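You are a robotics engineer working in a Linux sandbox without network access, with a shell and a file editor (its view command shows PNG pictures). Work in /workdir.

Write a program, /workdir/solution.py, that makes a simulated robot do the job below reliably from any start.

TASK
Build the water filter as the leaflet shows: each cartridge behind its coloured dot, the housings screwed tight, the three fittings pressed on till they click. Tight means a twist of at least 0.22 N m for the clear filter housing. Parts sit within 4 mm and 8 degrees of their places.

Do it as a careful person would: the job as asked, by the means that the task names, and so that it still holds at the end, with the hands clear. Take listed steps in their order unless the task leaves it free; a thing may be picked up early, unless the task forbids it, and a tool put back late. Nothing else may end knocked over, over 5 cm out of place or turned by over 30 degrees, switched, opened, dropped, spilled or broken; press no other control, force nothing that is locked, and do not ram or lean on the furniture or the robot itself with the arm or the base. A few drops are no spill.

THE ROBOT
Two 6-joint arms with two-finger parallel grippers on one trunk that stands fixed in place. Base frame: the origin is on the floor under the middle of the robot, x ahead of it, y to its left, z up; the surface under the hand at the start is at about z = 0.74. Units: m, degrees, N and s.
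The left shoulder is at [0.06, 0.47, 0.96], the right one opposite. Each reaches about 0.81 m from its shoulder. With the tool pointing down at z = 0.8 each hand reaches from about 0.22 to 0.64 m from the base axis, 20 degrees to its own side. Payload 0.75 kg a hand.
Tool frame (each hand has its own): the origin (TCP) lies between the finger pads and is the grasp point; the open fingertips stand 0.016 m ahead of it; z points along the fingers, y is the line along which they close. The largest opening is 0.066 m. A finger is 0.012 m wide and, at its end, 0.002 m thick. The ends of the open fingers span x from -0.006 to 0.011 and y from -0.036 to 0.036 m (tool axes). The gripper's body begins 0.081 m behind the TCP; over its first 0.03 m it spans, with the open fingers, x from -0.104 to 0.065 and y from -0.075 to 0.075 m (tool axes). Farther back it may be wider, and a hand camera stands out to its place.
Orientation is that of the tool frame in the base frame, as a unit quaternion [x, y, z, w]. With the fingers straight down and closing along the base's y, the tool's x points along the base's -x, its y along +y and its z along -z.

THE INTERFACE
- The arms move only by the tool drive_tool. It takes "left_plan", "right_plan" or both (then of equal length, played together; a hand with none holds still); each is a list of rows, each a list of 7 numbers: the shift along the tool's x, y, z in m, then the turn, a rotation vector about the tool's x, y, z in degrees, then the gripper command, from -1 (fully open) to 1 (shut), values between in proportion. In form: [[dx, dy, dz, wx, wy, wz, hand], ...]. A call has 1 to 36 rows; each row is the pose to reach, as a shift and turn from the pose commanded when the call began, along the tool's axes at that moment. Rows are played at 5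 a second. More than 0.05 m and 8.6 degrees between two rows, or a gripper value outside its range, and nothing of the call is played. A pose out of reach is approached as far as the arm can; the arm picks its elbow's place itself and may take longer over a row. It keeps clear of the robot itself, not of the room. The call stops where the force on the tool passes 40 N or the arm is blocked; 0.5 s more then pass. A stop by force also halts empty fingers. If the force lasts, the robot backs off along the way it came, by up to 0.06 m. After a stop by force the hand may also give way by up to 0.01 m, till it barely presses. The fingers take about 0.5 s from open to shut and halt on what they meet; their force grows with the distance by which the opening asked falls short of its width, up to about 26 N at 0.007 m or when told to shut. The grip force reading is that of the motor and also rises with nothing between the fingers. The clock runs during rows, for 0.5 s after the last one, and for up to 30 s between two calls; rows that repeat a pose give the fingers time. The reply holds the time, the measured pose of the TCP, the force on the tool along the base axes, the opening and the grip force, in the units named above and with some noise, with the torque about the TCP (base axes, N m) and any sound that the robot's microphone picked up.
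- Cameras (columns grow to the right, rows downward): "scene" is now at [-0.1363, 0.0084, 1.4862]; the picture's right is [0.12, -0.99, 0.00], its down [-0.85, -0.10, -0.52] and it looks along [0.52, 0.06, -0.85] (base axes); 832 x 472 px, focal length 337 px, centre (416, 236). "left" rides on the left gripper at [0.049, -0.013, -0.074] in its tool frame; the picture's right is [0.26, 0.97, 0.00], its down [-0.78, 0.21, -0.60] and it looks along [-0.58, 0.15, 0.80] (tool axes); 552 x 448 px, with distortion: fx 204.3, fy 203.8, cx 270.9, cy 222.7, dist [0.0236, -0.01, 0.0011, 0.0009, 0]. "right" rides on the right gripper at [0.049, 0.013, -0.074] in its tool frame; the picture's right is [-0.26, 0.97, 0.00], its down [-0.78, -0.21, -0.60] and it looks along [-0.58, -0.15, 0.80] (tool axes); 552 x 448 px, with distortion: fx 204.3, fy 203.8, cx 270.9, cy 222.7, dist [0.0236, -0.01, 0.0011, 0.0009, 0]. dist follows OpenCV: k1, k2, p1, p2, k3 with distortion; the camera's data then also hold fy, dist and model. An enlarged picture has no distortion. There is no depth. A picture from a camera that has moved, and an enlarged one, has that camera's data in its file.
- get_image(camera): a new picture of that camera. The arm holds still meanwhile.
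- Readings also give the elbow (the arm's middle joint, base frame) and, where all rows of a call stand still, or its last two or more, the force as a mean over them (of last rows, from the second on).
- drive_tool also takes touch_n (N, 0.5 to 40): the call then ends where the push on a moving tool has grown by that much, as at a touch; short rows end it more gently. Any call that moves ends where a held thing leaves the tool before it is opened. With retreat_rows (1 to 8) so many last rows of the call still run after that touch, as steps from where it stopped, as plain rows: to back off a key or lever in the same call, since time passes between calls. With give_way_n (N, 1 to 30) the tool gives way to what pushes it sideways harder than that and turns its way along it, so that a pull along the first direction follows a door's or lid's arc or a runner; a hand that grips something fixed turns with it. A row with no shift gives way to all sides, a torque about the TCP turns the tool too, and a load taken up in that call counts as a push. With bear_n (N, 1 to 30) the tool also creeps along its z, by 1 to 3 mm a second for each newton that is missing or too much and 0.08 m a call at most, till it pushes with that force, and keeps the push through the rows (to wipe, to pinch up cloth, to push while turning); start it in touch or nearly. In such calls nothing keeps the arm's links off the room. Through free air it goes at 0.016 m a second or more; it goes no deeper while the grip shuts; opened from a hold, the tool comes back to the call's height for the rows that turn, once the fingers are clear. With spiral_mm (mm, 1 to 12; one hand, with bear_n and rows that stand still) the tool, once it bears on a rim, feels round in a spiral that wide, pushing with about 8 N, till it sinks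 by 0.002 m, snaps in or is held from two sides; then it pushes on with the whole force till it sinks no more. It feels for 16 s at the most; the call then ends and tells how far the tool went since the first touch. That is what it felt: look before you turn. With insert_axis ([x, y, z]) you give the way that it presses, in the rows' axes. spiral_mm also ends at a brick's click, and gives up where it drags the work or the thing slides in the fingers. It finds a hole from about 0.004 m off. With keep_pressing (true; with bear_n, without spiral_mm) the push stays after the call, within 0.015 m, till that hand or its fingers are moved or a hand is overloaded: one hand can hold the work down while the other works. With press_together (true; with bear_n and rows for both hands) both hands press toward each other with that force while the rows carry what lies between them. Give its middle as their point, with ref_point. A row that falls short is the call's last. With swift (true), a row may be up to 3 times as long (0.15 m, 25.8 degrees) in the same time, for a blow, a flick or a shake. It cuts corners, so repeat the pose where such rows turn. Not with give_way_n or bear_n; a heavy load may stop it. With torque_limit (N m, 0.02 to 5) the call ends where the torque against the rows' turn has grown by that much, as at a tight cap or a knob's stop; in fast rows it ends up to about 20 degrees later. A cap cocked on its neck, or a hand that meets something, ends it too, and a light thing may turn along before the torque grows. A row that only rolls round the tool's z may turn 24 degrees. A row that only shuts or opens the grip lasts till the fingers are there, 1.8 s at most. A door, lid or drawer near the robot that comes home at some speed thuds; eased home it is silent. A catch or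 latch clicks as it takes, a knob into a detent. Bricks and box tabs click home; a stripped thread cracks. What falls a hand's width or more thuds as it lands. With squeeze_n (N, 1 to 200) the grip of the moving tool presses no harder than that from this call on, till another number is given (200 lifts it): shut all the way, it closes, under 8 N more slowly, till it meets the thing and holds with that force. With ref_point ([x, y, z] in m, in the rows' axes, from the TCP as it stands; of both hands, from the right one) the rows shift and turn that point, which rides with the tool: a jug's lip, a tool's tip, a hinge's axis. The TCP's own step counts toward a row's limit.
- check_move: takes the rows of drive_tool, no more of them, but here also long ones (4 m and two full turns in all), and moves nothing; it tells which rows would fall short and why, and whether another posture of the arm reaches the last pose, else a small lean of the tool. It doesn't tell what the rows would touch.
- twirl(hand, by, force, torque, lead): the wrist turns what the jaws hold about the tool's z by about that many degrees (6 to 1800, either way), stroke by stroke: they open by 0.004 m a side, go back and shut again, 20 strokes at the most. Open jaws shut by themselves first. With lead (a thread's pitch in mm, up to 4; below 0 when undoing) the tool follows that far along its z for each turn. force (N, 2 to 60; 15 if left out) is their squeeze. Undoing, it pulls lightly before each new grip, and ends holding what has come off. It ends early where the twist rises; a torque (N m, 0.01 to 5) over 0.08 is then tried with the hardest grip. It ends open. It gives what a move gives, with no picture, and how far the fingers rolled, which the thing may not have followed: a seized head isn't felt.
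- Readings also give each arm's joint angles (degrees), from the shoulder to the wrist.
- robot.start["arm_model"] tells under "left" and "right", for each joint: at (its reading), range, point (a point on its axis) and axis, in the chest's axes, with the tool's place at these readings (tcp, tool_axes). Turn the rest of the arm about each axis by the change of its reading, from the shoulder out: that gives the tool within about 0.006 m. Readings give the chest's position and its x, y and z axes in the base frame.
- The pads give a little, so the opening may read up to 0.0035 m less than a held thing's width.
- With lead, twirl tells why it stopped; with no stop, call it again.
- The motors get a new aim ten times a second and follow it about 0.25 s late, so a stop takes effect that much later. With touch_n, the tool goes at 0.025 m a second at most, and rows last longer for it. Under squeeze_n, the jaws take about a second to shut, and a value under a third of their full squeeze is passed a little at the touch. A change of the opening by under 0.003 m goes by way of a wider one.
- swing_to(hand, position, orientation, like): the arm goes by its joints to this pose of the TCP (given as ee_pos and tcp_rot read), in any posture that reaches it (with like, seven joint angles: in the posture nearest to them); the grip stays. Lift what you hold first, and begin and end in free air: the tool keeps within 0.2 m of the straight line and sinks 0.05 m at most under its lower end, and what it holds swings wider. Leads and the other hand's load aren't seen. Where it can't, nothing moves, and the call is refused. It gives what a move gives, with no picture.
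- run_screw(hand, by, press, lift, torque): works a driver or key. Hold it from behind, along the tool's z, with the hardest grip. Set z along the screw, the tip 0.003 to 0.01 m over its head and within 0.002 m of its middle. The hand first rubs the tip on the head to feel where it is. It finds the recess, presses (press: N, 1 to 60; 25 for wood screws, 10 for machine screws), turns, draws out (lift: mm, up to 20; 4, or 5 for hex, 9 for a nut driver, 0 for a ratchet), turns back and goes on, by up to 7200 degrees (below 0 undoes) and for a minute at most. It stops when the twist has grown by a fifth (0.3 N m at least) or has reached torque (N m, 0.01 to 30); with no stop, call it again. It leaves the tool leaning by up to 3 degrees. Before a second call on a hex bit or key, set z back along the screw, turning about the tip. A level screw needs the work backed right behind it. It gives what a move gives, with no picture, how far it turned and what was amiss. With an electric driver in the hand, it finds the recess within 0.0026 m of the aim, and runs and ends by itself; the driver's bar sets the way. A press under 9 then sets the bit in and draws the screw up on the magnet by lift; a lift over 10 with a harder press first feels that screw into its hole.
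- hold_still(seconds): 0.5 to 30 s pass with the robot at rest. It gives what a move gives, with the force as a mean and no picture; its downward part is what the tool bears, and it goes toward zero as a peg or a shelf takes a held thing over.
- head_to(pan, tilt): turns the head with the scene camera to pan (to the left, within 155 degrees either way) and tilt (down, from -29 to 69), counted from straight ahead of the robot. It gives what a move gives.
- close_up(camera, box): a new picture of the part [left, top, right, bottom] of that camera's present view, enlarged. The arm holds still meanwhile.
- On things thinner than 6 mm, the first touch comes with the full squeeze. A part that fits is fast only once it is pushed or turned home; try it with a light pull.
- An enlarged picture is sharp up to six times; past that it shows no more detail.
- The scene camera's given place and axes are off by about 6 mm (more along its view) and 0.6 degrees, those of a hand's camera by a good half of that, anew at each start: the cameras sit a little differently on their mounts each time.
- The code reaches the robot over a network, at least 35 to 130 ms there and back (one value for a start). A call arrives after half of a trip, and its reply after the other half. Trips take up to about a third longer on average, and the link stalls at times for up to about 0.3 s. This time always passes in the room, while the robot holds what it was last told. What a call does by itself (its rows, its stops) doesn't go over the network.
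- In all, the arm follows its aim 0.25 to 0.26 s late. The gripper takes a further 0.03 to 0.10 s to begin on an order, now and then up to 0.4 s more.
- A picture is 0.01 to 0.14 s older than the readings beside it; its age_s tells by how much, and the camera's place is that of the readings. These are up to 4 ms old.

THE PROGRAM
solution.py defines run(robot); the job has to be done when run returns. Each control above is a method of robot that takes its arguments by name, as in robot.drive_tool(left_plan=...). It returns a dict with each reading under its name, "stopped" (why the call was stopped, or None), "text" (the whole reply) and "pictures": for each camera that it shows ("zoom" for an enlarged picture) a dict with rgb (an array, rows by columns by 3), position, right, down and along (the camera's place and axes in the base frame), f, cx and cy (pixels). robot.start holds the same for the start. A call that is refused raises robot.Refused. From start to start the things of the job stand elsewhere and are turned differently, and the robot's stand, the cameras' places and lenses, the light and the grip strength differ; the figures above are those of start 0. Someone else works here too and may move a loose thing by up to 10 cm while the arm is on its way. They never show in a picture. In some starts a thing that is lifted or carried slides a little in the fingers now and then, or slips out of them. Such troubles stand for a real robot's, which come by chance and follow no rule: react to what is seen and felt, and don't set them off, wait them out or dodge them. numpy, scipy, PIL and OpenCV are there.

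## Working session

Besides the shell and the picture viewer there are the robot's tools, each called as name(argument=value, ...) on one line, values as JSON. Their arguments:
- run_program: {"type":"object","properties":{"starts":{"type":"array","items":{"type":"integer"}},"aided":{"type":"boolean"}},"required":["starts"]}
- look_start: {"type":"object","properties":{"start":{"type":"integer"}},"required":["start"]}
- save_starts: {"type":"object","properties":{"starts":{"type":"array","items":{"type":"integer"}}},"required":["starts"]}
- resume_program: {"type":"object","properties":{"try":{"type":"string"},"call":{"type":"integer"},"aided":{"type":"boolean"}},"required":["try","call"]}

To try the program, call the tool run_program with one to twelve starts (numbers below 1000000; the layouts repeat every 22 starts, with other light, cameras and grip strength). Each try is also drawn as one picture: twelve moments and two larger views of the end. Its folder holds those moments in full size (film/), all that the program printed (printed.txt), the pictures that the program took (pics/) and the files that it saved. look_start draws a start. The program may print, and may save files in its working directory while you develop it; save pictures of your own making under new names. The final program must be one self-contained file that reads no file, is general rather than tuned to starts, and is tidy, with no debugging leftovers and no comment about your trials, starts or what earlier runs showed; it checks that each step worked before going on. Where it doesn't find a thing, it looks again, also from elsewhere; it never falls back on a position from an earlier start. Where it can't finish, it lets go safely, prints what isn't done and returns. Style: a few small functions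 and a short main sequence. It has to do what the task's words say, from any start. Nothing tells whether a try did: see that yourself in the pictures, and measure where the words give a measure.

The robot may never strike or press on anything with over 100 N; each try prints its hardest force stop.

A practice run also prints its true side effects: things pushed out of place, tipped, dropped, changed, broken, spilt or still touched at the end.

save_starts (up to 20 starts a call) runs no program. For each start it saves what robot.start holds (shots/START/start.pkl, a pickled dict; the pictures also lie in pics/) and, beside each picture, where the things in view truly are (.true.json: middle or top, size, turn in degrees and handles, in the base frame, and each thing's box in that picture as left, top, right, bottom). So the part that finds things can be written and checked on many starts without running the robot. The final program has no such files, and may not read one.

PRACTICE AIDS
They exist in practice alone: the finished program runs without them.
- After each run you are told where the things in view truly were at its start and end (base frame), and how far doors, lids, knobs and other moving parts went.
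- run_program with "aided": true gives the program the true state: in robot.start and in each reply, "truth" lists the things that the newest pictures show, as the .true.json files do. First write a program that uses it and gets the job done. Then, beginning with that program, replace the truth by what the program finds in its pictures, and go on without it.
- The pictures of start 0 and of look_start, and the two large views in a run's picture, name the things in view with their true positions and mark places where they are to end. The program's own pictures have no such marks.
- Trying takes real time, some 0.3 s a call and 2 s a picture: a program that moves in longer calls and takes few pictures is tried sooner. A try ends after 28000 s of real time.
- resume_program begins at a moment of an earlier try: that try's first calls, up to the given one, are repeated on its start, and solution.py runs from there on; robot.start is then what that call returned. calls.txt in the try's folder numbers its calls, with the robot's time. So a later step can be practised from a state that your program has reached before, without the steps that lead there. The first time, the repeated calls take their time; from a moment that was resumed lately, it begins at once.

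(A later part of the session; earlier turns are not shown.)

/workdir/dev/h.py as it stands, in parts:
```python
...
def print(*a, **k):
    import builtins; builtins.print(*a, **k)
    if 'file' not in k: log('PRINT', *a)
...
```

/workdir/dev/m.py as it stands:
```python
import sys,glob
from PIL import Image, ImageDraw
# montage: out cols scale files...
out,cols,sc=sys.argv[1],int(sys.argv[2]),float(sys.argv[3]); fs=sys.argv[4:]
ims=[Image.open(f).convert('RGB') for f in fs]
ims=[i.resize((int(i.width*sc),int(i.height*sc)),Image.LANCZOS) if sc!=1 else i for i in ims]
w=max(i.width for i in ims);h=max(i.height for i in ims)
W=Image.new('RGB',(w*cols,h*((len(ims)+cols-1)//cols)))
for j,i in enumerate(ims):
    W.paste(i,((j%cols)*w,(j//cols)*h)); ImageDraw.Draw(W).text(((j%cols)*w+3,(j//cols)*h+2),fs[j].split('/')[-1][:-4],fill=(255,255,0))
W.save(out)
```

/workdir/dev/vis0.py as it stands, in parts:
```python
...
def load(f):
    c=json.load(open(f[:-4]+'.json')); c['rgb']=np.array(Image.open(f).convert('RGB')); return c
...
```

View /workdir/runs/036_start133/film.png

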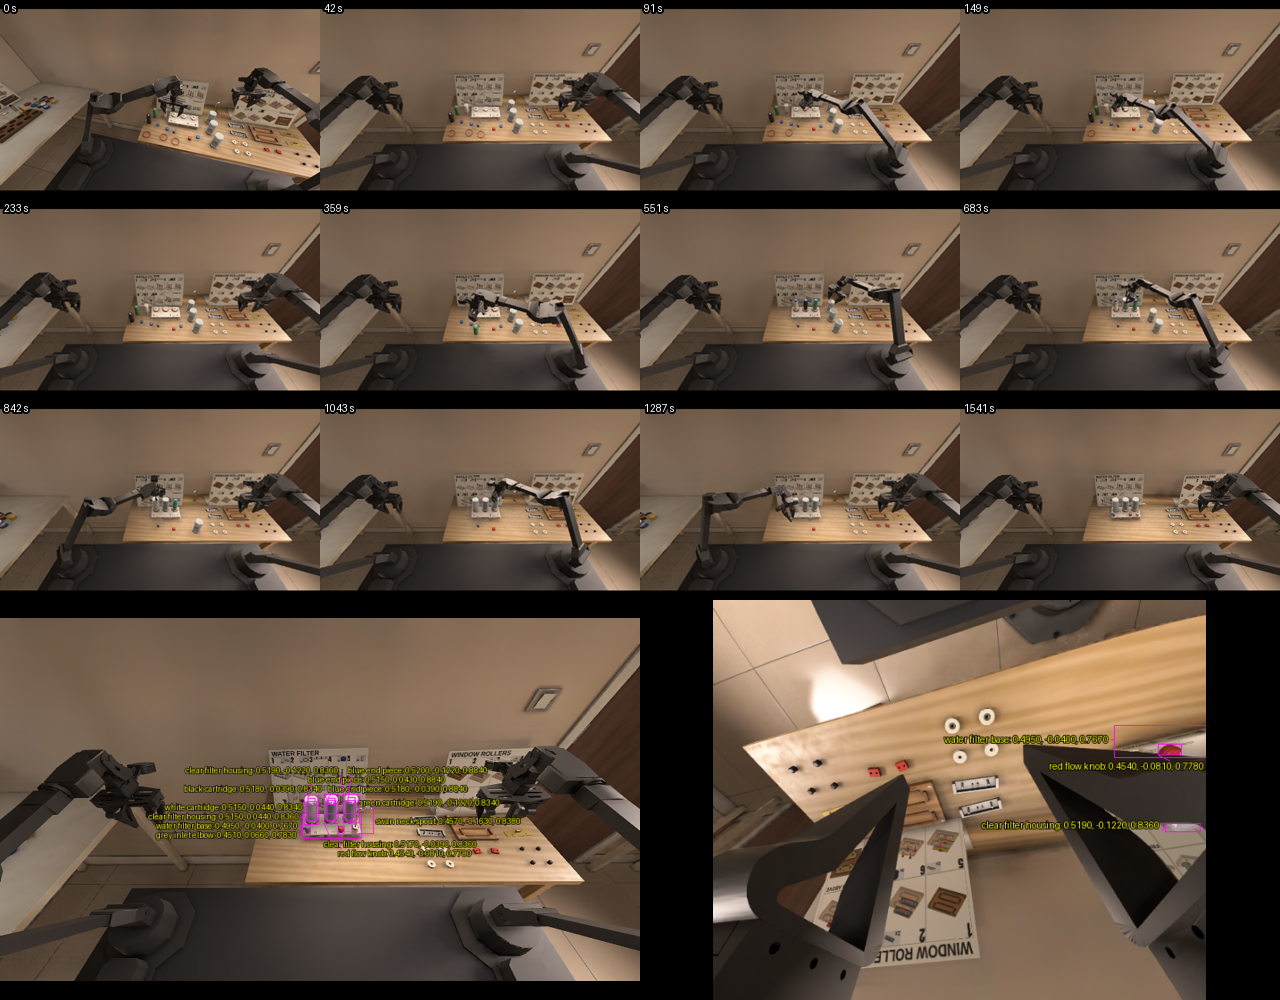

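```bash
cd /workdir; ls runs/036_start133/pics | grep png | tail -40 | tr '\n' ' '; python3 - <<'E'
import json,glob,numpy as np
fs=sorted(glob.glob('/workdir/runs/036_start133/pics/*.json'),key=lambda f:int(f.split('/')[-1].split('_')[0]))
for f in fs[-26:]:
    d=json.load(open(f)); print(f.split('/')[-1],np.round(d['position'],3),np.round(d['along'],2),round(d['f']))
E
cat src/50_arm.py
```

```text
832_zoom.png 838_zoom.png 844_zoom.png 850_zoom.png 858_zoom.png 865_zoom.png 869_zoom.png 873_zoom.png 875_zoom.png 878_zoom.png 883_zoom.png 891_zoom.png 895_zoom.png 897_zoom.png 900_zoom.png 906_zoom.png 908_zoom.png 913_zoom.png 914_zoom.png 918_zoom.png 922_zoom.png 924_zoom.png 929_zoom.png 934_zoom.png 936_zoom.png 943_zoom.png 944_zoom.png 948_zoom.png 953_zoom.png 956_zoom.png 960_zoom.png 967_zoom.png 974_zoom.png 983_zoom.png 984_zoom.png 985_zoom.png 986_zoom.png 991_zoom.png 994_zoom.png 997_zoom.png 934_zoom.json [ 0.37  -0.034  0.861] [ 0.85 -0.4  -0.34] 251
936_zoom.json [ 0.369 -0.036  0.847] [ 0.84 -0.42 -0.35] 643
943_zoom.json [ 0.371 -0.038  0.859] [ 0.84 -0.42 -0.34] 250
944_zoom.json [ 0.372 -0.038  0.86 ] [ 0.84 -0.42 -0.34] 780
948_zoom.json [-0.122  0.     1.505] [ 0.71  0.   -0.71] 728
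953_zoom.json [ 0.474 -0.385  0.882] [0.98 0.17 0.14] 436
956_zoom.json [ 0.536 -0.36   0.844] [0.99 0.11 0.13] 314
960_zoom.json [ 0.563 -0.351  0.829] [0.98 0.14 0.13] 250
967_zoom.json [ 0.472 -0.406  0.854] [-0.14  0.99  0.1 ] 240
974_zoom.json [ 0.432 -0.214  0.85 ] [ 0.19 -0.98  0.08] 241
983_zoom.json [-0.122  0.     1.505] [ 0.71  0.   -0.71] 1688
984_zoom.json [-0.122  0.     1.505] [ 0.71  0.   -0.71] 730
985_zoom.json [-0.122  0.     1.505] [ 0.71  0.   -0.71] 1676
986_zoom.json [-0.122  0.     1.505] [ 0.71  0.   -0.71] 1676
991_zoom.json [ 0.448 -0.22   0.849] [ 0.37 -0.91 -0.2 ] 198
994_zoom.json [ 0.447 -0.219  0.811] [ 0.35 -0.91 -0.21] 198
997_zoom.json [ 0.448 -0.22   0.78 ] [ 0.35 -0.91 -0.21] 198
1002_zoom.json [ 0.418 -0.287  0.914] [ 0.29 -0.07 -0.95] 198
1010_zoom.json [-0.122  0.     1.505] [ 0.71  0.   -0.71] 730
1014_zoom.json [ 0.466 -0.152  0.941] [-0.14 -0.95 -0.29] 465
1018_zoom.json [ 0.464 -0.201  0.876] [-0.16 -0.95 -0.28] 306
1021_zoom.json [ 0.464 -0.22   0.855] [-0.15 -0.94 -0.29] 251
1026_zoom.json [ 0.377 -0.084  0.918] [ 0.78 -0.56 -0.27] 249
1028_zoom.json [ 0.377 -0.084  0.915] [ 0.78 -0.56 -0.28] 250
1040_zoom.json [-0.122  0.     1.505] [ 0.71  0.   -0.71] 1676
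1041_zoom.json [-0.122  0.     1.505] [ 0.71  0.   -0.71] 1667
# ---------------------------------------------------------------- arms

UPPER_ARM, FOREARM, HAND = 0.3059, 0.3, 0.2
ELBOW_CRANK = radians([0, -11.31, 11.31, 0, 0, 0])
JOINTS = [0, 1, 3, 4, 5, 6]
OPEN = 0.066
STICKING = 0.016
MOST_LEAD = np.array([[0.025], [0.1]])
FLEX = deviations(1.3, 0.4)
DROOP = radians([0, 1.2, 0, 0, 0, 0])


class Setback(Exception):
    """A step did not work; it may after a new look."""


class Arm:
    """An arm whose readings are off by joint offsets and flex, and whose joints stick."""

    def __init__(self, robot, belief, side):
        self.robot, self.belief, self.side = robot, belief, side
        model = robot.start["arm_model"][side]
        self.shoulder = np.add(model["point"][1], robot.start["chest position"])
        self.mirror = np.where([1, 0, 0, 1, 0, 1], -np.sign(self.shoulder[1]), 1)
        self.limits = np.sort((radians(model["range"])[JOINTS].T - ELBOW_CRANK) * self.mirror, axis=0)
        self.limits += radians([[3, 3, 30, 4, 4, 4], [-3, -2, -8, -4, -4, -4]])
        self.offsets = belief.add(np.r_[radians([1.5, 1.5, 1.5, 2, 2, 3.5]), 0.002, 0.002, 0.002])
        self.flex = belief.add(FLEX)
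        self.reading, self.opening, self.lead, self.mishaps = None, OPEN, np.zeros((2, 3)), []
        self.rest = tool_pose(self.shoulder + (0.2, 0, 0.1), 0, 0)
        self.read(robot.start)
        self.command = self.reading
        self.camera = Camera(robot, belief, side, deviations(np.array([3.5, 3.5, 6]), 0.4), self)

    def forward(self, angles):
        azimuth, lean, elbow, *wrist = angles
        T = frame(self.shoulder, UP * azimuth) @ frame(rotvec=(0, lean, 0)) @ frame(UP * UPPER_ARM, (0, elbow, 0))
        return T @ frame(UP * FOREARM, UP * wrist[0]) @ frame(rotvec=(0, wrist[1], 0)) @ frame(UP * HAND, UP * wrist[2])

    def inverse(self, poses, roll=0.0):
        """Joint angles for the poses, stretched out where too far, with the forearm's roll near roll."""
        poses = np.array(poses)
        wrist = poses[:, :3, 3] - HAND * poses[:, :3, 2] - self.shoulder
        span = norm(wrist, axis=1)
        azimuth = np.arctan2(wrist[:, 1], wrist[:, 0])
        elbow = np.arccos(((span ** 2 - UPPER_ARM ** 2 - FOREARM ** 2) / (2 * UPPER_ARM * FOREARM)).clip(-1, 0.98))
        lean = np.arccos(wrist[:, 2] / span) - np.arctan2(FOREARM * np.sin(elbow), UPPER_ARM + FOREARM * np.cos(elbow))
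        R = Rotation.from_euler("ZY", np.c_[azimuth, lean + elbow]).inv().as_matrix() @ poses[:, :3, :3]
        flip = np.where(R[:, 0, 2] * np.cos(roll) + R[:, 1, 2] * np.sin(roll) < 0, -1, 1)
        return np.c_[azimuth, lean, elbow, np.arctan2(flip * R[:, 1, 2], flip * R[:, 0, 2]),
                     flip * np.arccos(R[:, 2, 2].clip(-1, 1)), np.arctan2(flip * R[:, 2, 1], -flip * R[:, 2, 0])]

    def pose(self, x=None):
        """Where the tool truly is."""
        x = self.belief.mean if x is None else x
        return frame(x[self.offsets][6:]) @ twisted(self.forward(self.angles + x[self.offsets][:6]), x[self.flex])

    def parked(self):
        return norm(difference(self.pose(), self.rest)) < 0.15

    def angles_for(self, poses, roll=0.0):
        """What the joints read when the tool is truly at these poses."""
        x = self.belief.mean
        return self.inverse(frame(-x[self.offsets][6:]) @ np.array(poses) @ inv(twisted(np.eye(4), x[self.flex])),
                            roll) - x[self.offsets][:6]

    def within_reach(self, pose, span=0.57):
        """The pose, drawn toward the shoulder where the wrist would be farther from it than the span."""
        wrist = apply(pose, (0, 0, -HAND)) - self.shoulder
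        return frame(wrist * (1, 1, 0) * min(np.sqrt(max(span ** 2 - wrist[2] ** 2, 0.01)) / norm(wrist[:2]) - 1, 0)) @ pose

    def read(self, reply):
        before, self.reply = self.reading, reply
        self.reading = frame(reply[self.side + "_ee_pos"], Rotation.from_quat(reply[self.side + "_tcp_rot"]).as_rotvec())
        self.angles = self.inverse([self.reading], radians(reply[self.side + "_joint angles"][4]) * self.mirror[3])[0]
        self.width, self.force = reply[self.side + "_gripper_width"], np.array(reply[self.side + "_force"])
        if before is not None:
            keep = np.exp(-norm(difference(self.reading, before) * [4, 4, 4, 1, 1, 1]))
            self.belief.loosen(self.flex, np.diag(FLEX ** 2) * (1 - keep ** 2), keep)

    def order(self, control, **arguments):
        try:
            self.read(getattr(self.robot, control)(**arguments))
        except self.robot.Refused as refusal:
            raise Setback(str(refusal))
        if "left the tool" in self.reply["text"]:
            self.command = self.reading
            raise Setback("the part has slipped out of the fingers")

    def drive(self, commands, **options):
        """Play commanded poses; tells why it stopped, if it did."""
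        for first in range(0, len(commands), 36):
            twists = [difference(pose, self.command) for pose in commands[first:first + 36]]
            rows = [[*t[:3].tolist(), *np.degrees(t[3:]).tolist(), 1 - 2 * self.opening / OPEN] for t in twists]
            self.order("drive_tool", **{self.side + "_plan": rows}, **options)
            if self.reply["stopped"] or "bear_n" in options:
                self.command = self.reading
                return self.reply["stopped"]
            if "out of reach" in self.reply["text"]:
                self.command = self.aim(self.angles)
                return None
            self.command = twisted(self.command, twists[-1])

    def aim(self, angles):
        """The command that brings the joints to these readings from above."""
        reading = self.forward(angles)
        return twisted(reading, (self.lead @ reading[:3, :3]).ravel())

    def lag(self):
        """The shift and turn by which the tool trails its command, in the room's axes."""
        return difference(self.command, self.reading).reshape(2, 3) @ self.reading[:3, :3].T

    def follow(self, poses, step=0.025, **options):
        stops, angles = [self.command], self.angles
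        for pose in poses:
            angles = self.angles_for([pose], angles[3])[0]
            stops.append(self.aim(angles))
        return self.drive([T for a, b in zip(stops, stops[1:]) for T in line(a, b, step)], **options)

    def lift(self, height, step, back=UP):
        self.follow([frame(back * (height + STICKING)) @ self.pose()], step)

    def lower(self, pose, point=PINCH, tolerance=0.015, back=UP):
        """Come down on a pose, where the joints' friction acts alike each time, till the point is over its place."""
        for attempt in range(12):
            rise = max(STICKING + 0.008 - (self.pose() - pose)[:3, 3] @ back * 2.5, 0)
            if self.follow([frame(back * rise) @ pose, pose] if rise > 0.003 else [pose], 0.012):
                raise Setback("the hand met something on its way down")
            self.lead = (self.lead + (self.lag() - self.lead) / (attempt + 1.2)).clip(-MOST_LEAD, MOST_LEAD)
            off = apply(self.pose(), point) - apply(pose, point)
            miss = norm(off - 0.7 * back * (off @ back))
            if miss < tolerance * (1 + 0.05 * attempt):
                return
        if miss > tolerance + 0.004:
            raise Setback("the hand does not get where it should")

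    def bear(self, force, rows=6, **options):
        """Creep straight down till the tool pushes with that force; tells whether something clicked."""
        self.drive([self.command] * rows, bear_n=force, insert_axis=(-UP @ self.pose()[:3, :3]).tolist(), **options)
        return "snap" in self.reply["text"] or "click" in self.reply["text"]

    def swing(self, angles):
        """Go to these joint angles, in rows if the arm finds no way of its own."""
        pose = self.forward(angles)
        like = np.insert(np.degrees(angles * self.mirror + ELBOW_CRANK), 2, 0)
        try:
            self.order("swing_to", hand=self.side, position=pose[:3, 3].tolist(), like=like.tolist(),
                       orientation=Rotation.from_matrix(pose[:3, :3]).as_quat().tolist())
            self.command = self.reading if self.reply["stopped"] else pose
        except Setback:
            stops = [self.command] + [self.forward(between) for between in np.linspace(self.angles, angles, 13)[1:]]
            self.drive([T for a, b in zip(stops, stops[1:]) for T in line(a, b, 0.03)])
        if self.reply["stopped"]:
            raise Setback(self.reply["stopped"])

    def grip(self, opening, **options):
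        self.opening = float(np.clip(opening, 0, OPEN))
        self.drive([self.command], **options)
```

```bash
cd /workdir; P=runs/036_start133/pics; python3 dev/m.py /tmp/a.png 3 0.75 $P/948_zoom.png $P/953_zoom.png $P/956_zoom.png $P/960_zoom.png $P/967_zoom.png $P/974_zoom.png $P/984_zoom.png $P/985_zoom.png $P/1010_zoom.png; grep -n "HAND_BOXES\|^FINGER\|^PINCH" -A2 src/2*.py src/3*.py src/0*.py src/1*.py src/4*.py| head -30
```

```text
src/25_shapes.py:113:FINGER = np.array([[8.15, 0, 16], [-1.6, 0, 16], [-20.35, 5.4, -35], [8.15, 2.16, 16], [14.5, 15.3, -15]]) / 1000
src/25_shapes.py:114:FINGER_HULL = np.array([[9, -1, 17], [-2.5, -1, 17], [9, 3.5, 17], [-2.5, 3.5, 17], [-30, 6, -60], [27, 6, -60],
src/25_shapes.py-115-                        [16, 17, -15], [26, 40, -50], [-26, 40, -50]]) / 1000
src/25_shapes.py:116:PINCH = np.array([0.0035, 0, 0.0115])
src/25_shapes.py:117:HAND_BOXES = np.array([[-35, 35, -75, 75, -111, -81], [35, 65, -33, 33, -100, -70], [-104, -35, -25, 25, -125, -81],
src/25_shapes.py-118-                       [-40, 40, -40, 40, -220, -111]]) / 1000
src/25_shapes.py-119-
```

View /tmp/a.png

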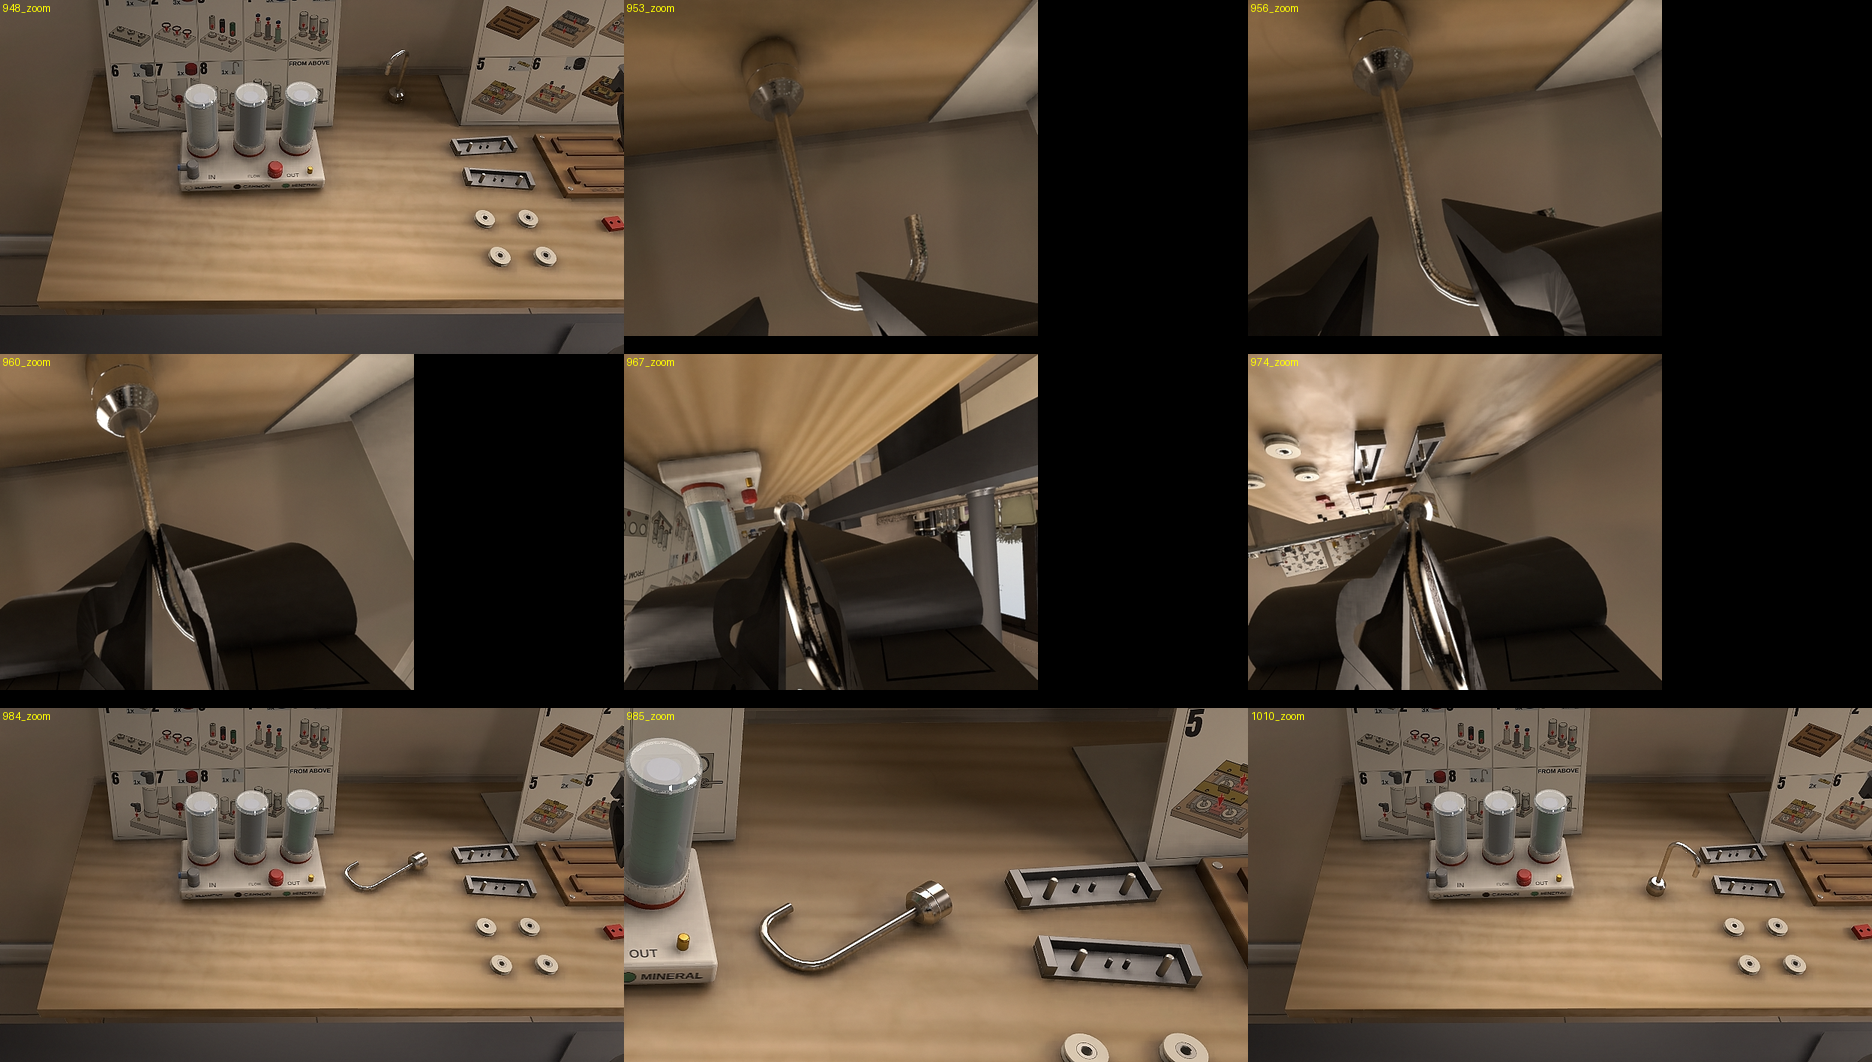

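```bash
cd /workdir; cat dev/t26.py; cat dev/s33.py; cat src/10_geometry.py | sed -n 1,90p
```

```text
# planner Monte Carlo: python3 dev/t26.py seed layouts...
exec(open('dev/sv.py').read()); exec(open('dev/truth33.py').read())
BY={s%22:s for s in T33}
def trial(st,rng):
    class R: start=pickle.load(open(f'shots/{st}/start.pkl','rb'))
    f=glob.glob(f'runs/018_start{st+22}/truth.pkl')
    TP=parts33(T33[BY[st]]) if st in BY else truth_parts(pickle.load(open(f[0],'rb')) if f else json.load(open(f'shots/{st}/pics/000_scene.true.json'))['things'])
    b=Bench(R)
    for sh,T in TP: (b.base if sh is BASE else b.missing(sh)[0]).put(T,deviations(1,1)*UPRIGHT)
    b.origin=b.base.pose(); b.dots=np.eye(3)*9; out=[]
    for p in b.parts:
        if p.anchor is None: p.put(frame(free_spots(b,p)[3]),deviations(1,1))
    for a in b.arms: b.belief.mean[a.offsets]=rng.normal(size=9)*np.r_[radians([1.5,1.5,1.5,2,2,3.5]),.003,.003,.003]
    def persist(b,step,goal):
        if step is screw:
            try: plan_strokes(b,goal,LEAST_STROKE_TILT)
            except Setback: out.append('NOSCREW')
            b.base.anchor=twisted(b.base.anchor,rng.normal(size=6)*deviations(5,2.5)*UPRIGHT); return goal
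        for k in range(10):
            try: cost,g,part,to=plan(b,[p for p in b.loose() if p.shape is goal.shape],goal)
            except Setback: out.append('NOWAY '+goal.shape.name); raise
            if to is goal:
                if cost>20: out.append('%s=%.0f'%(goal.shape.name[:4],cost))
                part.put(frame(np.array(goal.at)-UP*.0055*(goal.shape is HOUSING),UP*(goal.yaw or 0)),np.zeros(6),goal.host); part.seated=True; return part
            out.append('%s%s%.0f'%(part.shape.name[:4],'>' if part.shape is goal.shape else '!',cost)); part.put(seat_pose(to),np.zeros(6))
        out.append('LOOP'); raise Setback('')
    globals()['persist']=persist; t=time.time()
    try: build(b)
    except Setback: pass
    print(st,'%.0fs'%(time.time()-t),*out,flush=True)
seed=int(sys.argv[1])
for st in map(int,sys.argv[2:]): trial(st,np.random.default_rng([seed,st]))
# offline head-camera harness on run 033
exec(open('dev/sv.py').read()); exec(open('dev/truth33.py').read())
def heads(st,run='033'):
    L=[]
    for f in sorted(glob.glob(f'runs/{run}_start{st}/pics/*_zoom.json'),key=lambda f:int(os.path.basename(f).split('_')[0])):
        j=json.load(open(f))
        if j['position'][2]>1.3: L.append((int(os.path.basename(f).split('_')[0]),j['f'],f[:-5]+'.png'))
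    return L
def seat_all(b,n):
    """the first n installs are done"""
    seats=[(RING,k,.028) for k in (1,0,2)]+[(CARTRIDGES[k],k,.0435) for k in (1,0,2)]+[(CAP,k,0) for k in (1,0,2)]+[(HOUSING,k,.034) for k in (1,0,2)]+[(ELBOW,np.pi/2,0),(KNOB,0,0),(SPOUT,-np.pi/2,0)]
    for sh,k,z in seats[:n]:
        p=[p for p in b.parts if p.shape is sh and not p.seated][0]; p.seated=True
        if sh is CAP: p.put(frame((0,0,.0943)),np.zeros(6),[c for c in b.parts if c.shape is CARTRIDGES[k]][0])
        elif sh.name in STUBS: p.put(frame((*STUBS[sh.name],.028),UP*k),np.zeros(6),b.base)
        else: p.put(frame((*BOSSES[k],z)),np.zeros(6),b.base)
def stage(st,number,n,run='033'):
    """bench at overview picture `number` with n installs done; the head serves recorded pictures"""
    b=bench33(st); H=heads(st,run); first=loadpic(H[1][2]); b.head.given=camera_pose(first)
    pic=Picture(first,b.head.pose()); b.look(b.head,b.base,pic); pic.pose=b.head.pose(); b.head.white=pic.colour_at(apply(b.base.pose(),BASE.skin))
    seat_all(b,n); i=[h[0] for h in H].index(number); D=[loadpic(H[i][2])]
    while i+1<len(H) and H[i+1][1]>1000 and H[i+1][0]-H[i][0]<3: i+=1; D.append(loadpic(H[i][2]))
    def picture(points,fingers=False):
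        P=[Picture(d,b.head.pose(),b.head.white) for d in D]
        if np.ptp(points[:,1])>.4: return P[0]
        def inside(p): px=p.project(points); return min((px.min(0)).min(), (np.array(p.rgb.shape[1::-1])-px.max(0)).min())
        best=max(P[1:],key=inside,default=None)
        if best and inside(best)>-10: return best
        d=D[0]; k=2.35; return Picture(dict(d,rgb=cv2.resize(d['rgb'],None,fx=k,fy=k,interpolation=cv2.INTER_CUBIC),f=d['f']*k,cx=(d['cx']+.5)*k-.5,cy=(d['cy']+.5)*k-.5),b.head.pose(),b.head.white) if UPS else P[0]
    b.head.picture=picture; b.over=lambda: Picture(D[0],b.head.pose(),b.head.white)
    b.base.loosen(deviations(12,5)*UPRIGHT); b.look(b.head,b.base,b.over()); return b
UPS=False
def say(s): return '%s %.2f/%.2f %s %.0f'%(s.shape.name,s.sureness,s.credence,(s.pose[:2,3]*1000).round(),np.degrees(yaw_of(s.pose)))
# ---------------------------------------------------------------- geometry

def frame(position=(0, 0, 0), rotvec=(0, 0, 0)):
    T = np.eye(4)
    T[:3, :3] = cv2.Rodrigues(np.array(rotvec, float))[0]
    T[:3, 3] = position
    return T


def twisted(T, twist):
    """T after a shift and a turn, both given in its own axes."""
    return T @ frame(twist[:3], twist[3:])


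def difference(A, B):
    """The twist that takes B to A."""
    D = inv(B) @ A
    return np.r_[D[:3, 3], Rotation.from_matrix(D[:3, :3]).as_rotvec()]


def apply(T, points):
    return np.asarray(points, float) @ T[:3, :3].T + T[:3, 3]


def raised(T, height):
    return frame(UP * height) @ T


def yaw_of(T):
    """The turn about the upright axis, for a thing that stands and for a tool alike."""
    return np.arctan2(-T[0, 1], T[1, 1])


def tool_pose(position, azimuth, tilt):
    """A tool that points toward the azimuth, tilted that far from straight down."""
    return frame(position, UP * azimuth) @ frame(rotvec=(0, np.pi - tilt, 0))


def line(A, B, step):
    """Poses from A to B, at most step apart (a radian counts as 0.3 m)."""
    twist = difference(B, A)
    count = int(max(norm(twist[:3]), norm(twist[3:]) * 0.3) / step) + 1
    return [twisted(A, twist * k / count) for k in range(1, count + 1)]


def wrapped(angle):
    return (angle + np.pi) % (2 * np.pi) - np.pi


def unit(v):
    return v / (norm(v, axis=-1, keepdims=True) + 1e-12)


def deviations(mm, degrees):
    """Standard deviations of a twist; each of the two may be one number or three."""
    return np.r_[np.ones(3) * mm / 1000, np.ones(3) * radians(degrees)]


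def peaks(spots, merit, spacing, count, least):
    """The spots of highest merit that lie some way apart."""
    best = []
    while len(best) < count and merit.max(initial=least) > least:
        best.append(spots[merit.argmax()])
        merit = np.where(norm(spots - best[-1], axis=1) < spacing, least, merit)
    return best


def placed(cylinders, T):
    """Upright cylinders (x, y, radius, bottom, top) that are given in the frame T."""
    middles = apply(T, np.c_[cylinders[:, :2], cylinders[:, 3:].mean(1)])
    return np.c_[middles[:, :2], cylinders[:, 2], middles[:, 2:] + np.diff(cylinders[:, 3:]) * (-0.5, 0.5)]


def hidden_by(points, eye, cylinders):
    """Which points lie behind upright cylinders, seen from eye."""
    hidden = np.zeros(len(points), bool)
    ray = eye - points
    for x, y, radius, bottom, top in cylinders:
        q = points[:, :2] - (x, y)
        a, b = (ray[:, :2] ** 2).sum(1) + 1e-12, (q * ray[:, :2]).sum(1)
        root = np.sqrt(np.maximum(b * b - a * ((q ** 2).sum(1) - radius ** 2), 0))
        span = np.sort((np.array([[bottom], [top]]) - points[:, 2]) / (ray[:, 2] + 1e-12), axis=0)
        hidden |= np.maximum(np.maximum((-b - root) / a, span[0]), 1e-3) < np.minimum((root - b) / a, span[1])
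    return hidden
```

```bash
cd /workdir; head -75 runs/036_start139/calls.txt | tail -42 | tr '\n' ';'; ls runs/036_start139/pics | grep png | sort -n | head -32 | tr '\n' ' '; P=runs/036_start139/pics; python3 dev/m.py /tmp/b.png 4 0.55 $(ls $P | grep png | sort -n | sed -n '17,28p' | sed "s#^#$P/#")
```

```text
34 33.6 s drive_tool;35 34.4 s drive_tool;36 34.5 s close_up;37 34.7 s close_up;38 36.2 s drive_tool;39 37.5 s swing_to;40 38.3 s drive_tool;41 38.4 s close_up;42 39.7 s drive_tool;43 41.7 s swing_to;44 42.6 s drive_tool;45 42.7 s close_up;46 43.0 s close_up;47 43.4 s close_up;48 43.7 s close_up;49 43.8 s close_up;50 44.0 s close_up;51 44.4 s close_up;52 44.8 s close_up;53 45.0 s close_up;54 45.1 s close_up;55 45.5 s close_up;56 45.8 s close_up;57 45.9 s close_up;58 46.1 s close_up;59 47.3 s close_up;60 50.4 s close_up;61 52.2 s drive_tool;62 54.6 s swing_to;63 57.8 s drive_tool;64 57.8 s close_up;65 59.5 s drive_tool;66 59.5 s close_up;67 60.8 s drive_tool;68 62.6 s drive_tool;69 64.1 s drive_tool;70 64.1 s close_up;71 66.0 s drive_tool;72 67.5 s drive_tool;73 69.9 s swing_to;74 70.7 s drive_tool;75 71.8 s drive_tool;000_left.png 000_right.png 000_scene.png 009_scene.png 010_zoom.png 011_zoom.png 018_zoom.png 021_zoom.png 022_zoom.png 027_zoom.png 038_zoom.png 041_zoom.png 042_zoom.png 047_zoom.png 052_zoom.png 053_zoom.png 054_zoom.png 055_zoom.png 056_zoom.png 057_zoom.png 058_zoom.png 059_zoom.png 060_zoom.png 061_zoom.png 062_zoom.png 063_zoom.png 064_zoom.png 065_zoom.png 066_zoom.png 068_zoom.png 073_zoom.png 075_zoom.png 
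```

View /tmp/b.png

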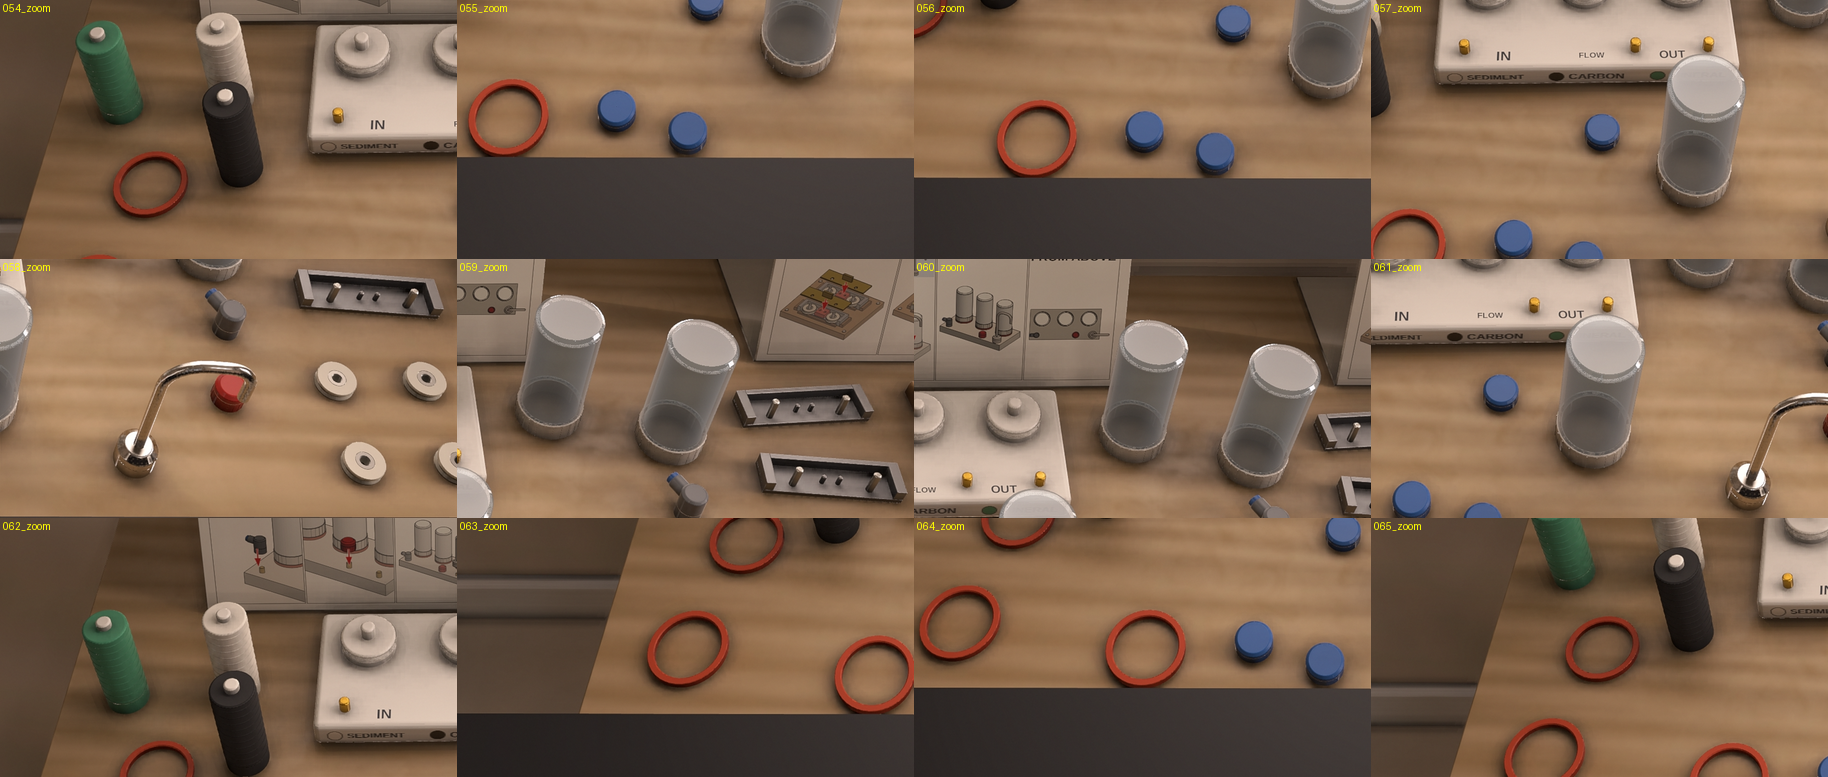

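```bash
cd /workdir; sed -n '72,92p' runs/036_start139/calls.txt | tr '\n' ';'; P=runs/036_start139/pics; python3 dev/m.py /tmp/b.png 4 0.55 $(ls $P | grep png | sort -n | sed -n '33,44p' | sed "s#^#$P/#"); cat src/25_shapes.py src/40_belief.py
```

```text
72 67.5 s drive_tool;73 69.9 s swing_to;74 70.7 s drive_tool;75 71.8 s drive_tool;76 73.6 s drive_tool;77 76.0 s swing_to;78 76.9 s drive_tool;79 77.0 s close_up;80 77.6 s close_up;81 77.9 s close_up;82 78.1 s close_up;83 79.9 s drive_tool;84 82.5 s swing_to;85 85.7 s drive_tool;86 85.7 s close_up;87 87.5 s drive_tool;88 87.6 s close_up;89 88.9 s drive_tool;90 90.3 s drive_tool;91 91.6 s drive_tool;92 93.4 s drive_tool;class Shape:
    """A kind of part: turned profiles and bent tubes about its upright axis, and where it is gripped (mm)."""

    def __init__(self, name, colour, profiles, grip_height, grip_width, tubes=()):
        self.name, self.colour, self.profiles = name, colour, profiles
        self.upright, self.lie, self.round = self, np.eye(4), not tubes
        self.grip_height, self.grip_width = grip_height / 1000, grip_width / 1000
        self.tubes = [(np.insert(path, 1, 0, axis=1) / 1000, radius / 1000, contrast) for path, radius, contrast in tubes]
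        rims = np.array([row[:2] for profile in profiles for row in profile]) / 1000
        self.radius = rims[:, 0].max()
        self.solids = np.array([(0, 0, self.radius, 0, rims[:, 1].max())] + [
            (x, 0, radius, z - radius, z + radius) for path, radius, _ in self.tubes for a, b in zip(path, path[1:])
            for x, _, z in np.linspace(a, b, int(norm(b - a) / 0.009) + 2)[1:]])
        self.height = self.solids[:, 4].max()
        self.skin = np.outer(np.linspace(0.1, 0.9, 7), UP * rims[:, 1].max())
        self.hull = np.array([(x + r * np.cos(a), r * np.sin(a), z) for x, _, r, *ends in self.solids for z in ends
                              for a in np.arange(0, 2 * np.pi, np.pi / 6 if r > 0.008 else np.pi / 2)])

    def cylinders(self, pose):
        return placed(self.solids, pose)

    def yaws(self, step):
        return radians(np.arange(0, 1 if self.round else 360, step))

    def leeway(self, mm, lean, turn):
        """A spread of its pose; a turn does not show on a round part."""
        return deviations(np.array(mm), np.array([lean, lean, turn * (not self.round)]))

    def edges(self, eye, step):
        edges = np.vstack([turned_edges(profile, eye, step) for profile in self.profiles]
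                          + [tube_edges(*tube, eye, step) for tube in self.tubes])
        core = [np.array([0, 0, r - 1, z_low, z - 1]) / 1000 for profile in self.profiles
                for (r, z, *_), (_, z_low, *_) in zip(profile, profile[1:]) if z - z_low > 8]
        return edges[~hidden_by(edges[:, :3], eye, core)]


class Fallen(Shape):
    """A part on its side or on its head, a quarter turn from the shape it is righted to. Its frame lies on the table
    under its grip; the grip is given by its place on the part (x, z), its height and its width (mm)."""

    def __init__(self, righted, pitch, roll, grip, grip_height, grip_width):
        self.righted, self.upright, self.tubes = righted, righted.upright, []
        self.name, self.colour = "fallen " + self.upright.name, righted.colour
        self.grip_height, self.grip_width = grip_height / 1000, grip_width / 1000
        self.round, self.radius = self.upright.round and pitch == 180, min(self.upright.radius, self.grip_height)
        self.lie = (frame(UP * self.grip_height, (0, -radians(pitch), 0)) @ frame(rotvec=UP * radians(roll))
                    @ frame(np.insert(grip, 1, 0) / -1000))
        balls = np.array([(x, 0, z, r) for x, _, r, bottom, top in self.upright.solids
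                          for z in np.linspace(bottom, top, 2 * int((top - bottom) / (r + 0.002)) + 3)[1::2]])
        self.hull = apply(self.lie, self.upright.hull)
        self.height = self.hull[:, 2].max()
        (x, y, z), r = apply(self.lie, balls[:, :3]).T, balls[:, 3]
        top = np.minimum(z + r, self.height)
        self.solids = np.c_[x, y, r, 0 * z, top]
        self.skin = np.vstack([np.c_[x, y + side * r, (z + top) / 2][:6] for side in (-0.65, 0.65)])

    def righting(self, spin):
        """The frame of the righted shape in its own; one that is round may be tipped over any side."""
        return frame(rotvec=UP * spin) @ self.lie @ inv(self.righted.lie)

    def edges(self, eye, step):
        return moved_edges(partial(self.upright.edges, step=step), self.lie, eye)


def outline(contrast, *corners):
    return [(*corner, contrast, None) for corner in corners]


def cartridge(name, colour, contrast):
    nub = outline(ANY if contrast == ANY else LIGHT, (4.2, 101), (5.7, 100)) + [(5.7, 95.5, None, None)]
    return Shape(name + " cartridge", colour, [nub, outline(contrast, (16.7, 94.4), (17.5, 92.9), (17.5, 0))], 60, 34.6)


WHITE = Colour(0.343, 0.325, 0.03, 0.73, 0.5)
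RING = Shape("ring", Colour(0.59, 0.17, 0.08, 0.5, 0.8), [outline(RED, (28.35, 6), (28.95, 5.4), (28.95, 0.6), (28.35, 0)),
                                                          outline(RED, (-24.6, 6), (-24, 5.4), (-24, 0.6), (-24.6, 0))], 3, 58)
BEADS = np.array([(0.0265 * np.cos(a), 0.0265 * np.sin(a), 0.003, 0, 0.006) for a in np.arange(30) * np.pi / 15])
RING.skin = BEADS[::3, :3] + 0.001 * UP
CARTRIDGES = [cartridge("white", WHITE, ANY), cartridge("black", Colour(0.34, 0.33, 0.06, 0.2, 0.55), DARK),
              cartridge("green", Colour(0.24, 0.33, 0.05, 0.38, 0.7), GREEN)]
CAP = Shape("end piece", Colour(0.21, 0.485, 0.1, 0.55, 0.8), [outline(BLUE, (11.5, 12), (14, 9.5), (14, 0))], 7, 28)
HOUSING = Shape("housing", Colour(0.32, 0.35, 0.04, 0.75, 0.8),
                [outline(PALE, (24.4, 125), (27.8, 121.8)) + [(27.8, 17, None, None)], [(28.7, 17, ANY, ANY), (28.7, 0, ANY, None)]], 94, 55.5)
ELBOW = Shape("elbow", Colour(0.335, 0.336, 0.04, 0.5, 0.85), [[(8.5, 30, ANY, None), (10.5, 28, ANY, ANY), (10.5, 0, ANY, None)]], 16, 21,
              [([(11, 21.5), (21.9, 21.5)], 6.3, ANY), ([(22.1, 21.5), (25.4, 21.5)], 5.2, BLUE)])
KNOB = Shape("knob", Colour(0.56, 0.21, 0.125, 0.6, 0.8), [outline(RED, (9.4, 20.1), (12.6, 16.7), (12.6, 0))], 12, 25)
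SPOUT = Shape("spout", Colour(0.35, 0.32, 0.09, 0.5, 2), [[(9.5, 24.3, ANY, ANY), (15, 19.5, ANY, ANY), (15, 0, ANY, None)]], 80, 8,
              [([(0, 26), (0, 112), (2.5, 122), (12.5, 132), (27, 136), (39.5, 135.5), (49.5, 132.5), (55, 123), (56, 102)], 4, ANY)])
CAP_ON_EDGE, KNOB_ON_EDGE = Fallen(CAP, 90, 0, (0, 5.5), 14, 28), Fallen(KNOB, 90, 0, (0, 9), 12.6, 25)
ELBOWS_ON_SIDE = [Fallen(ELBOW, 90, roll, (7.5, 21.5), 9, 35.9) for roll in (102, -102)]
FALLEN = [*(Fallen(kind, 90, 0, (0, 47), 17.5, 34.6) for kind in CARTRIDGES), Fallen(HOUSING, 90, 0, (0, 62), 28.3, 55.5),
          CAP_ON_EDGE, Fallen(CAP_ON_EDGE, 180, 0, (0, 5.5), 6.5, 28), Fallen(KNOB_ON_EDGE, 180, 0, (0, 9), 11, 25),
          *ELBOWS_ON_SIDE, Fallen(ELBOWS_ON_SIDE[0], 180, 90, (7.5, 21.5), 8.5, 35.9),
          *(Fallen(SPOUT, 95, roll, (0, 45), 13, 8) for roll in (92.5, -92.5))]
EASIEST_FIRST = [*CARTRIDGES[:0:-1], CAP, KNOB, HOUSING, CARTRIDGES[0], RING, ELBOW, SPOUT]

# The filter base, in its own frame: x to the back, y to the left, z up from the table.
SLAB, BEVEL = (0.060, 0.125, 0.028), 0.0034
BOSSES = [(0.022, 0.083), (0.022, 0.0), (0.022, -0.083)]
STUBS = {"elbow": (-0.042, 0.1), "knob": (-0.042, -0.04), "spout": (-0.042, -0.1)}
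DOTS = np.array([[(-0.06, y + 0.0215 + side, 0.014) for side in (-0.002, 0, 0.002)] for _, y in BOSSES])
DOT_COLOURS = [Colour(0.36, 0.31, 0.05, 0.55, 0.5), Colour(0.4, 0.26, 0.2, 0.09, 0.6), Colour(0.28, 0.3, 0.04, 0.27, 0.6)]
BOSS = [(21.3, 43, ANY, None), (23, 41.2, ANY, None), (23, 33.5, None, None), (22.7, 28, None, None)]
PEG = [(4.2, 55, LIGHT, None), (5.9, 53.5, ANY, None), (5.9, 44, None, None), (5.9, 43, None, None)]
STUB = outline(BRASS, (2.6, 39.1), (4.25, 37.7), (4.25, 28))
BASE = Shape("base", Colour(0.33, 0.33, 0.3, 1, 3), [BOSS], 0, 0)
BASE.edges, BASE.hull = base_edges, np.array([(x, y, z) for x in (-1, 1) for y in (-1, 1) for z in (0, 2)]) * SLAB
BASE.skin = np.array([(-0.022, y, SLAB[2]) for y in np.linspace(-0.11, 0.11, 12)])
BASE.solids = np.array([(*at, *size) for at in BOSSES for size in ((0.023, 0, 0.043), (0.006, 0, 0.055))]
                       + [(*at, 0.005, 0, 0.04) for at in STUBS.values()])

# The hand, in the tool's frame; a finger's y counts from its inner face.
FINGER = np.array([[8.15, 0, 16], [-1.6, 0, 16], [-20.35, 5.4, -35], [8.15, 2.16, 16], [14.5, 15.3, -15]]) / 1000
FINGER_HULL = np.array([[9, -1, 17], [-2.5, -1, 17], [9, 3.5, 17], [-2.5, 3.5, 17], [-30, 6, -60], [27, 6, -60],
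                        [16, 17, -15], [26, 40, -50], [-26, 40, -50]]) / 1000
PINCH = np.array([0.0035, 0, 0.0115])
HAND_BOXES = np.array([[-35, 35, -75, 75, -111, -81], [35, 65, -33, 33, -100, -70], [-104, -35, -25, 25, -125, -81],
                       [-40, 40, -40, 40, -220, -111]]) / 1000

# ---------------------------------------------------------------- what is known, and how well

class Belief:
    """A Kalman filter over all that is uncertain; each arm, camera and thing owns a block of it."""

    def __init__(self):
        self.mean, self.covariance = np.zeros(0), np.zeros((0, 0))

    def add(self, spread):
        self.mean = np.r_[self.mean, 0 * spread]
        self.covariance = block_diag(self.covariance, np.diag(spread ** 2))
        return slice(len(self.mean) - len(spread), len(self.mean))

    def state(self):
        return self.mean.copy(), self.covariance.copy()

    def restore(self, state):
        self.mean, self.covariance = (array.copy() for array in state)

    def loosen(self, block, covariance, keep=1.0):
        self.mean[block] *= keep
        self.covariance[block] *= keep
        self.covariance[:, block] *= keep
        self.covariance[block, block] += covariance

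    def slope(self, pose_of):
        pose = pose_of(self.mean)
        return np.array([difference(pose_of(self.mean + step), pose) for step in np.eye(len(self.mean)) * 1e-5]).T * 1e5

    def replace(self, block, pose_of):
        """Let the block stand for the error of that pose from now on."""
        change = np.eye(len(self.mean))
        change[block] = self.slope(pose_of)
        self.covariance = change @ self.covariance @ change.T
        self.mean[block] = 0

    def spread(self, pose_of, noise):
        """The spread of a pose, and how unit normal unknowns of that spread bear on the belief."""
        slope = self.slope(pose_of)
        spread = cholesky(slope @ self.covariance @ slope.T + np.diag(noise ** 2))
        return spread, self.covariance @ slope.T @ inv(spread).T

    def learn(self, gain, found):
        self.mean += gain @ found.unknowns
        self.covariance -= gain @ (np.eye(6) - found.covariance) @ gain.T


class Thing:
    """A thing with an uncertain pose, either in the room or on its carrier (a hand, the base)."""

    def __init__(self, belief, shape):
        self.belief, self.shape, self.block = belief, shape, belief.add(np.zeros(6))
        self.carrier, self.anchor, self.seated, self.ever_lost, self.sureness = None, None, False, False, SURE

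    def local(self, x=None):
        return twisted(self.anchor, (self.belief.mean if x is None else x)[self.block])

    def pose(self, x=None):
        return self.carrier.pose(x) @ self.local(x) if self.carrier else self.local(x)

    def foot(self):
        """Where its foot would be if it stood upright about its grip."""
        return apply(self.pose(), UP * self.shape.grip_height) - UP * self.shape.grip_height

    def forget(self):
        self.shape, self.carrier, self.anchor, self.ever_lost = self.shape.upright, None, None, True

    def put(self, anchor, spread, carrier=None):
        self.carrier, self.anchor = carrier, anchor
        self.belief.loosen(self.block, np.diag(spread ** 2), keep=0)

    def loosen(self, spread):
        self.belief.loosen(self.block, np.diag(spread ** 2))

    def regard_as_righted(self, spin):
        anchor, self.shape = self.local() @ self.shape.righting(spin), self.shape.righted
        self.put(anchor, self.shape.leeway((1, 1, 1), 2, 2), self.carrier)

    def hand_to(self, carrier):
        def relative(x):
            return inv(carrier.pose(x)) @ self.pose(x) if carrier else self.pose(x)
        anchor = relative(self.belief.mean)
        self.belief.replace(self.block, relative)
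        self.carrier, self.anchor = carrier, anchor


class Camera:
    """A camera that sits a little off its given place, on the head or on a hand."""

    def __init__(self, robot, belief, name, mount_error, arm=None):
        self.robot, self.belief, self.name, self.arm = robot, belief, name, arm
        self.block = belief.add(mount_error)
        self.white = np.full(3, 180, np.float32)
        self.mount(robot.start)

    def mount(self, reply):
        self.lens = reply["pictures"][self.name]
        self.given = (inv(self.arm.reading) if self.arm else np.eye(4)) @ camera_pose(self.lens)

    def pose(self, x=None):
        own = twisted(self.given, (self.belief.mean if x is None else x)[self.block])
        return self.arm.pose(x) @ own if self.arm else own

    def picture(self, points, fingers=False):
        """An enlarged picture that shows as much of these points as the camera sees."""
        size = np.array(self.lens["rgb"].shape[1::-1])
        points = np.vstack([points + shift for shift in np.r_[np.eye(3), -np.eye(3)] * 0.012])
        pixels = Picture(self.lens, self.pose()).project(points).clip(0, size)
        extent = size * np.clip((np.ptp(pixels, axis=0) / size).max(), 0.17, 1)
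        corner = ((pixels.min(0) + pixels.max(0) - extent) / 2).clip(0, size - extent)
        reply = self.robot.close_up(camera=self.name, box=[int(v) for v in (*corner, *(corner + extent))])
        picture = Picture(reply["pictures"]["zoom"], self.pose(), self.white)
        for side in (1, -1) if self.arm and not fingers else ():
            picture.hide(apply(self.arm.pose(), (FINGER_HULL + (0, self.arm.width / 2, 0)) * (1, side, 1)))
        return picture
```

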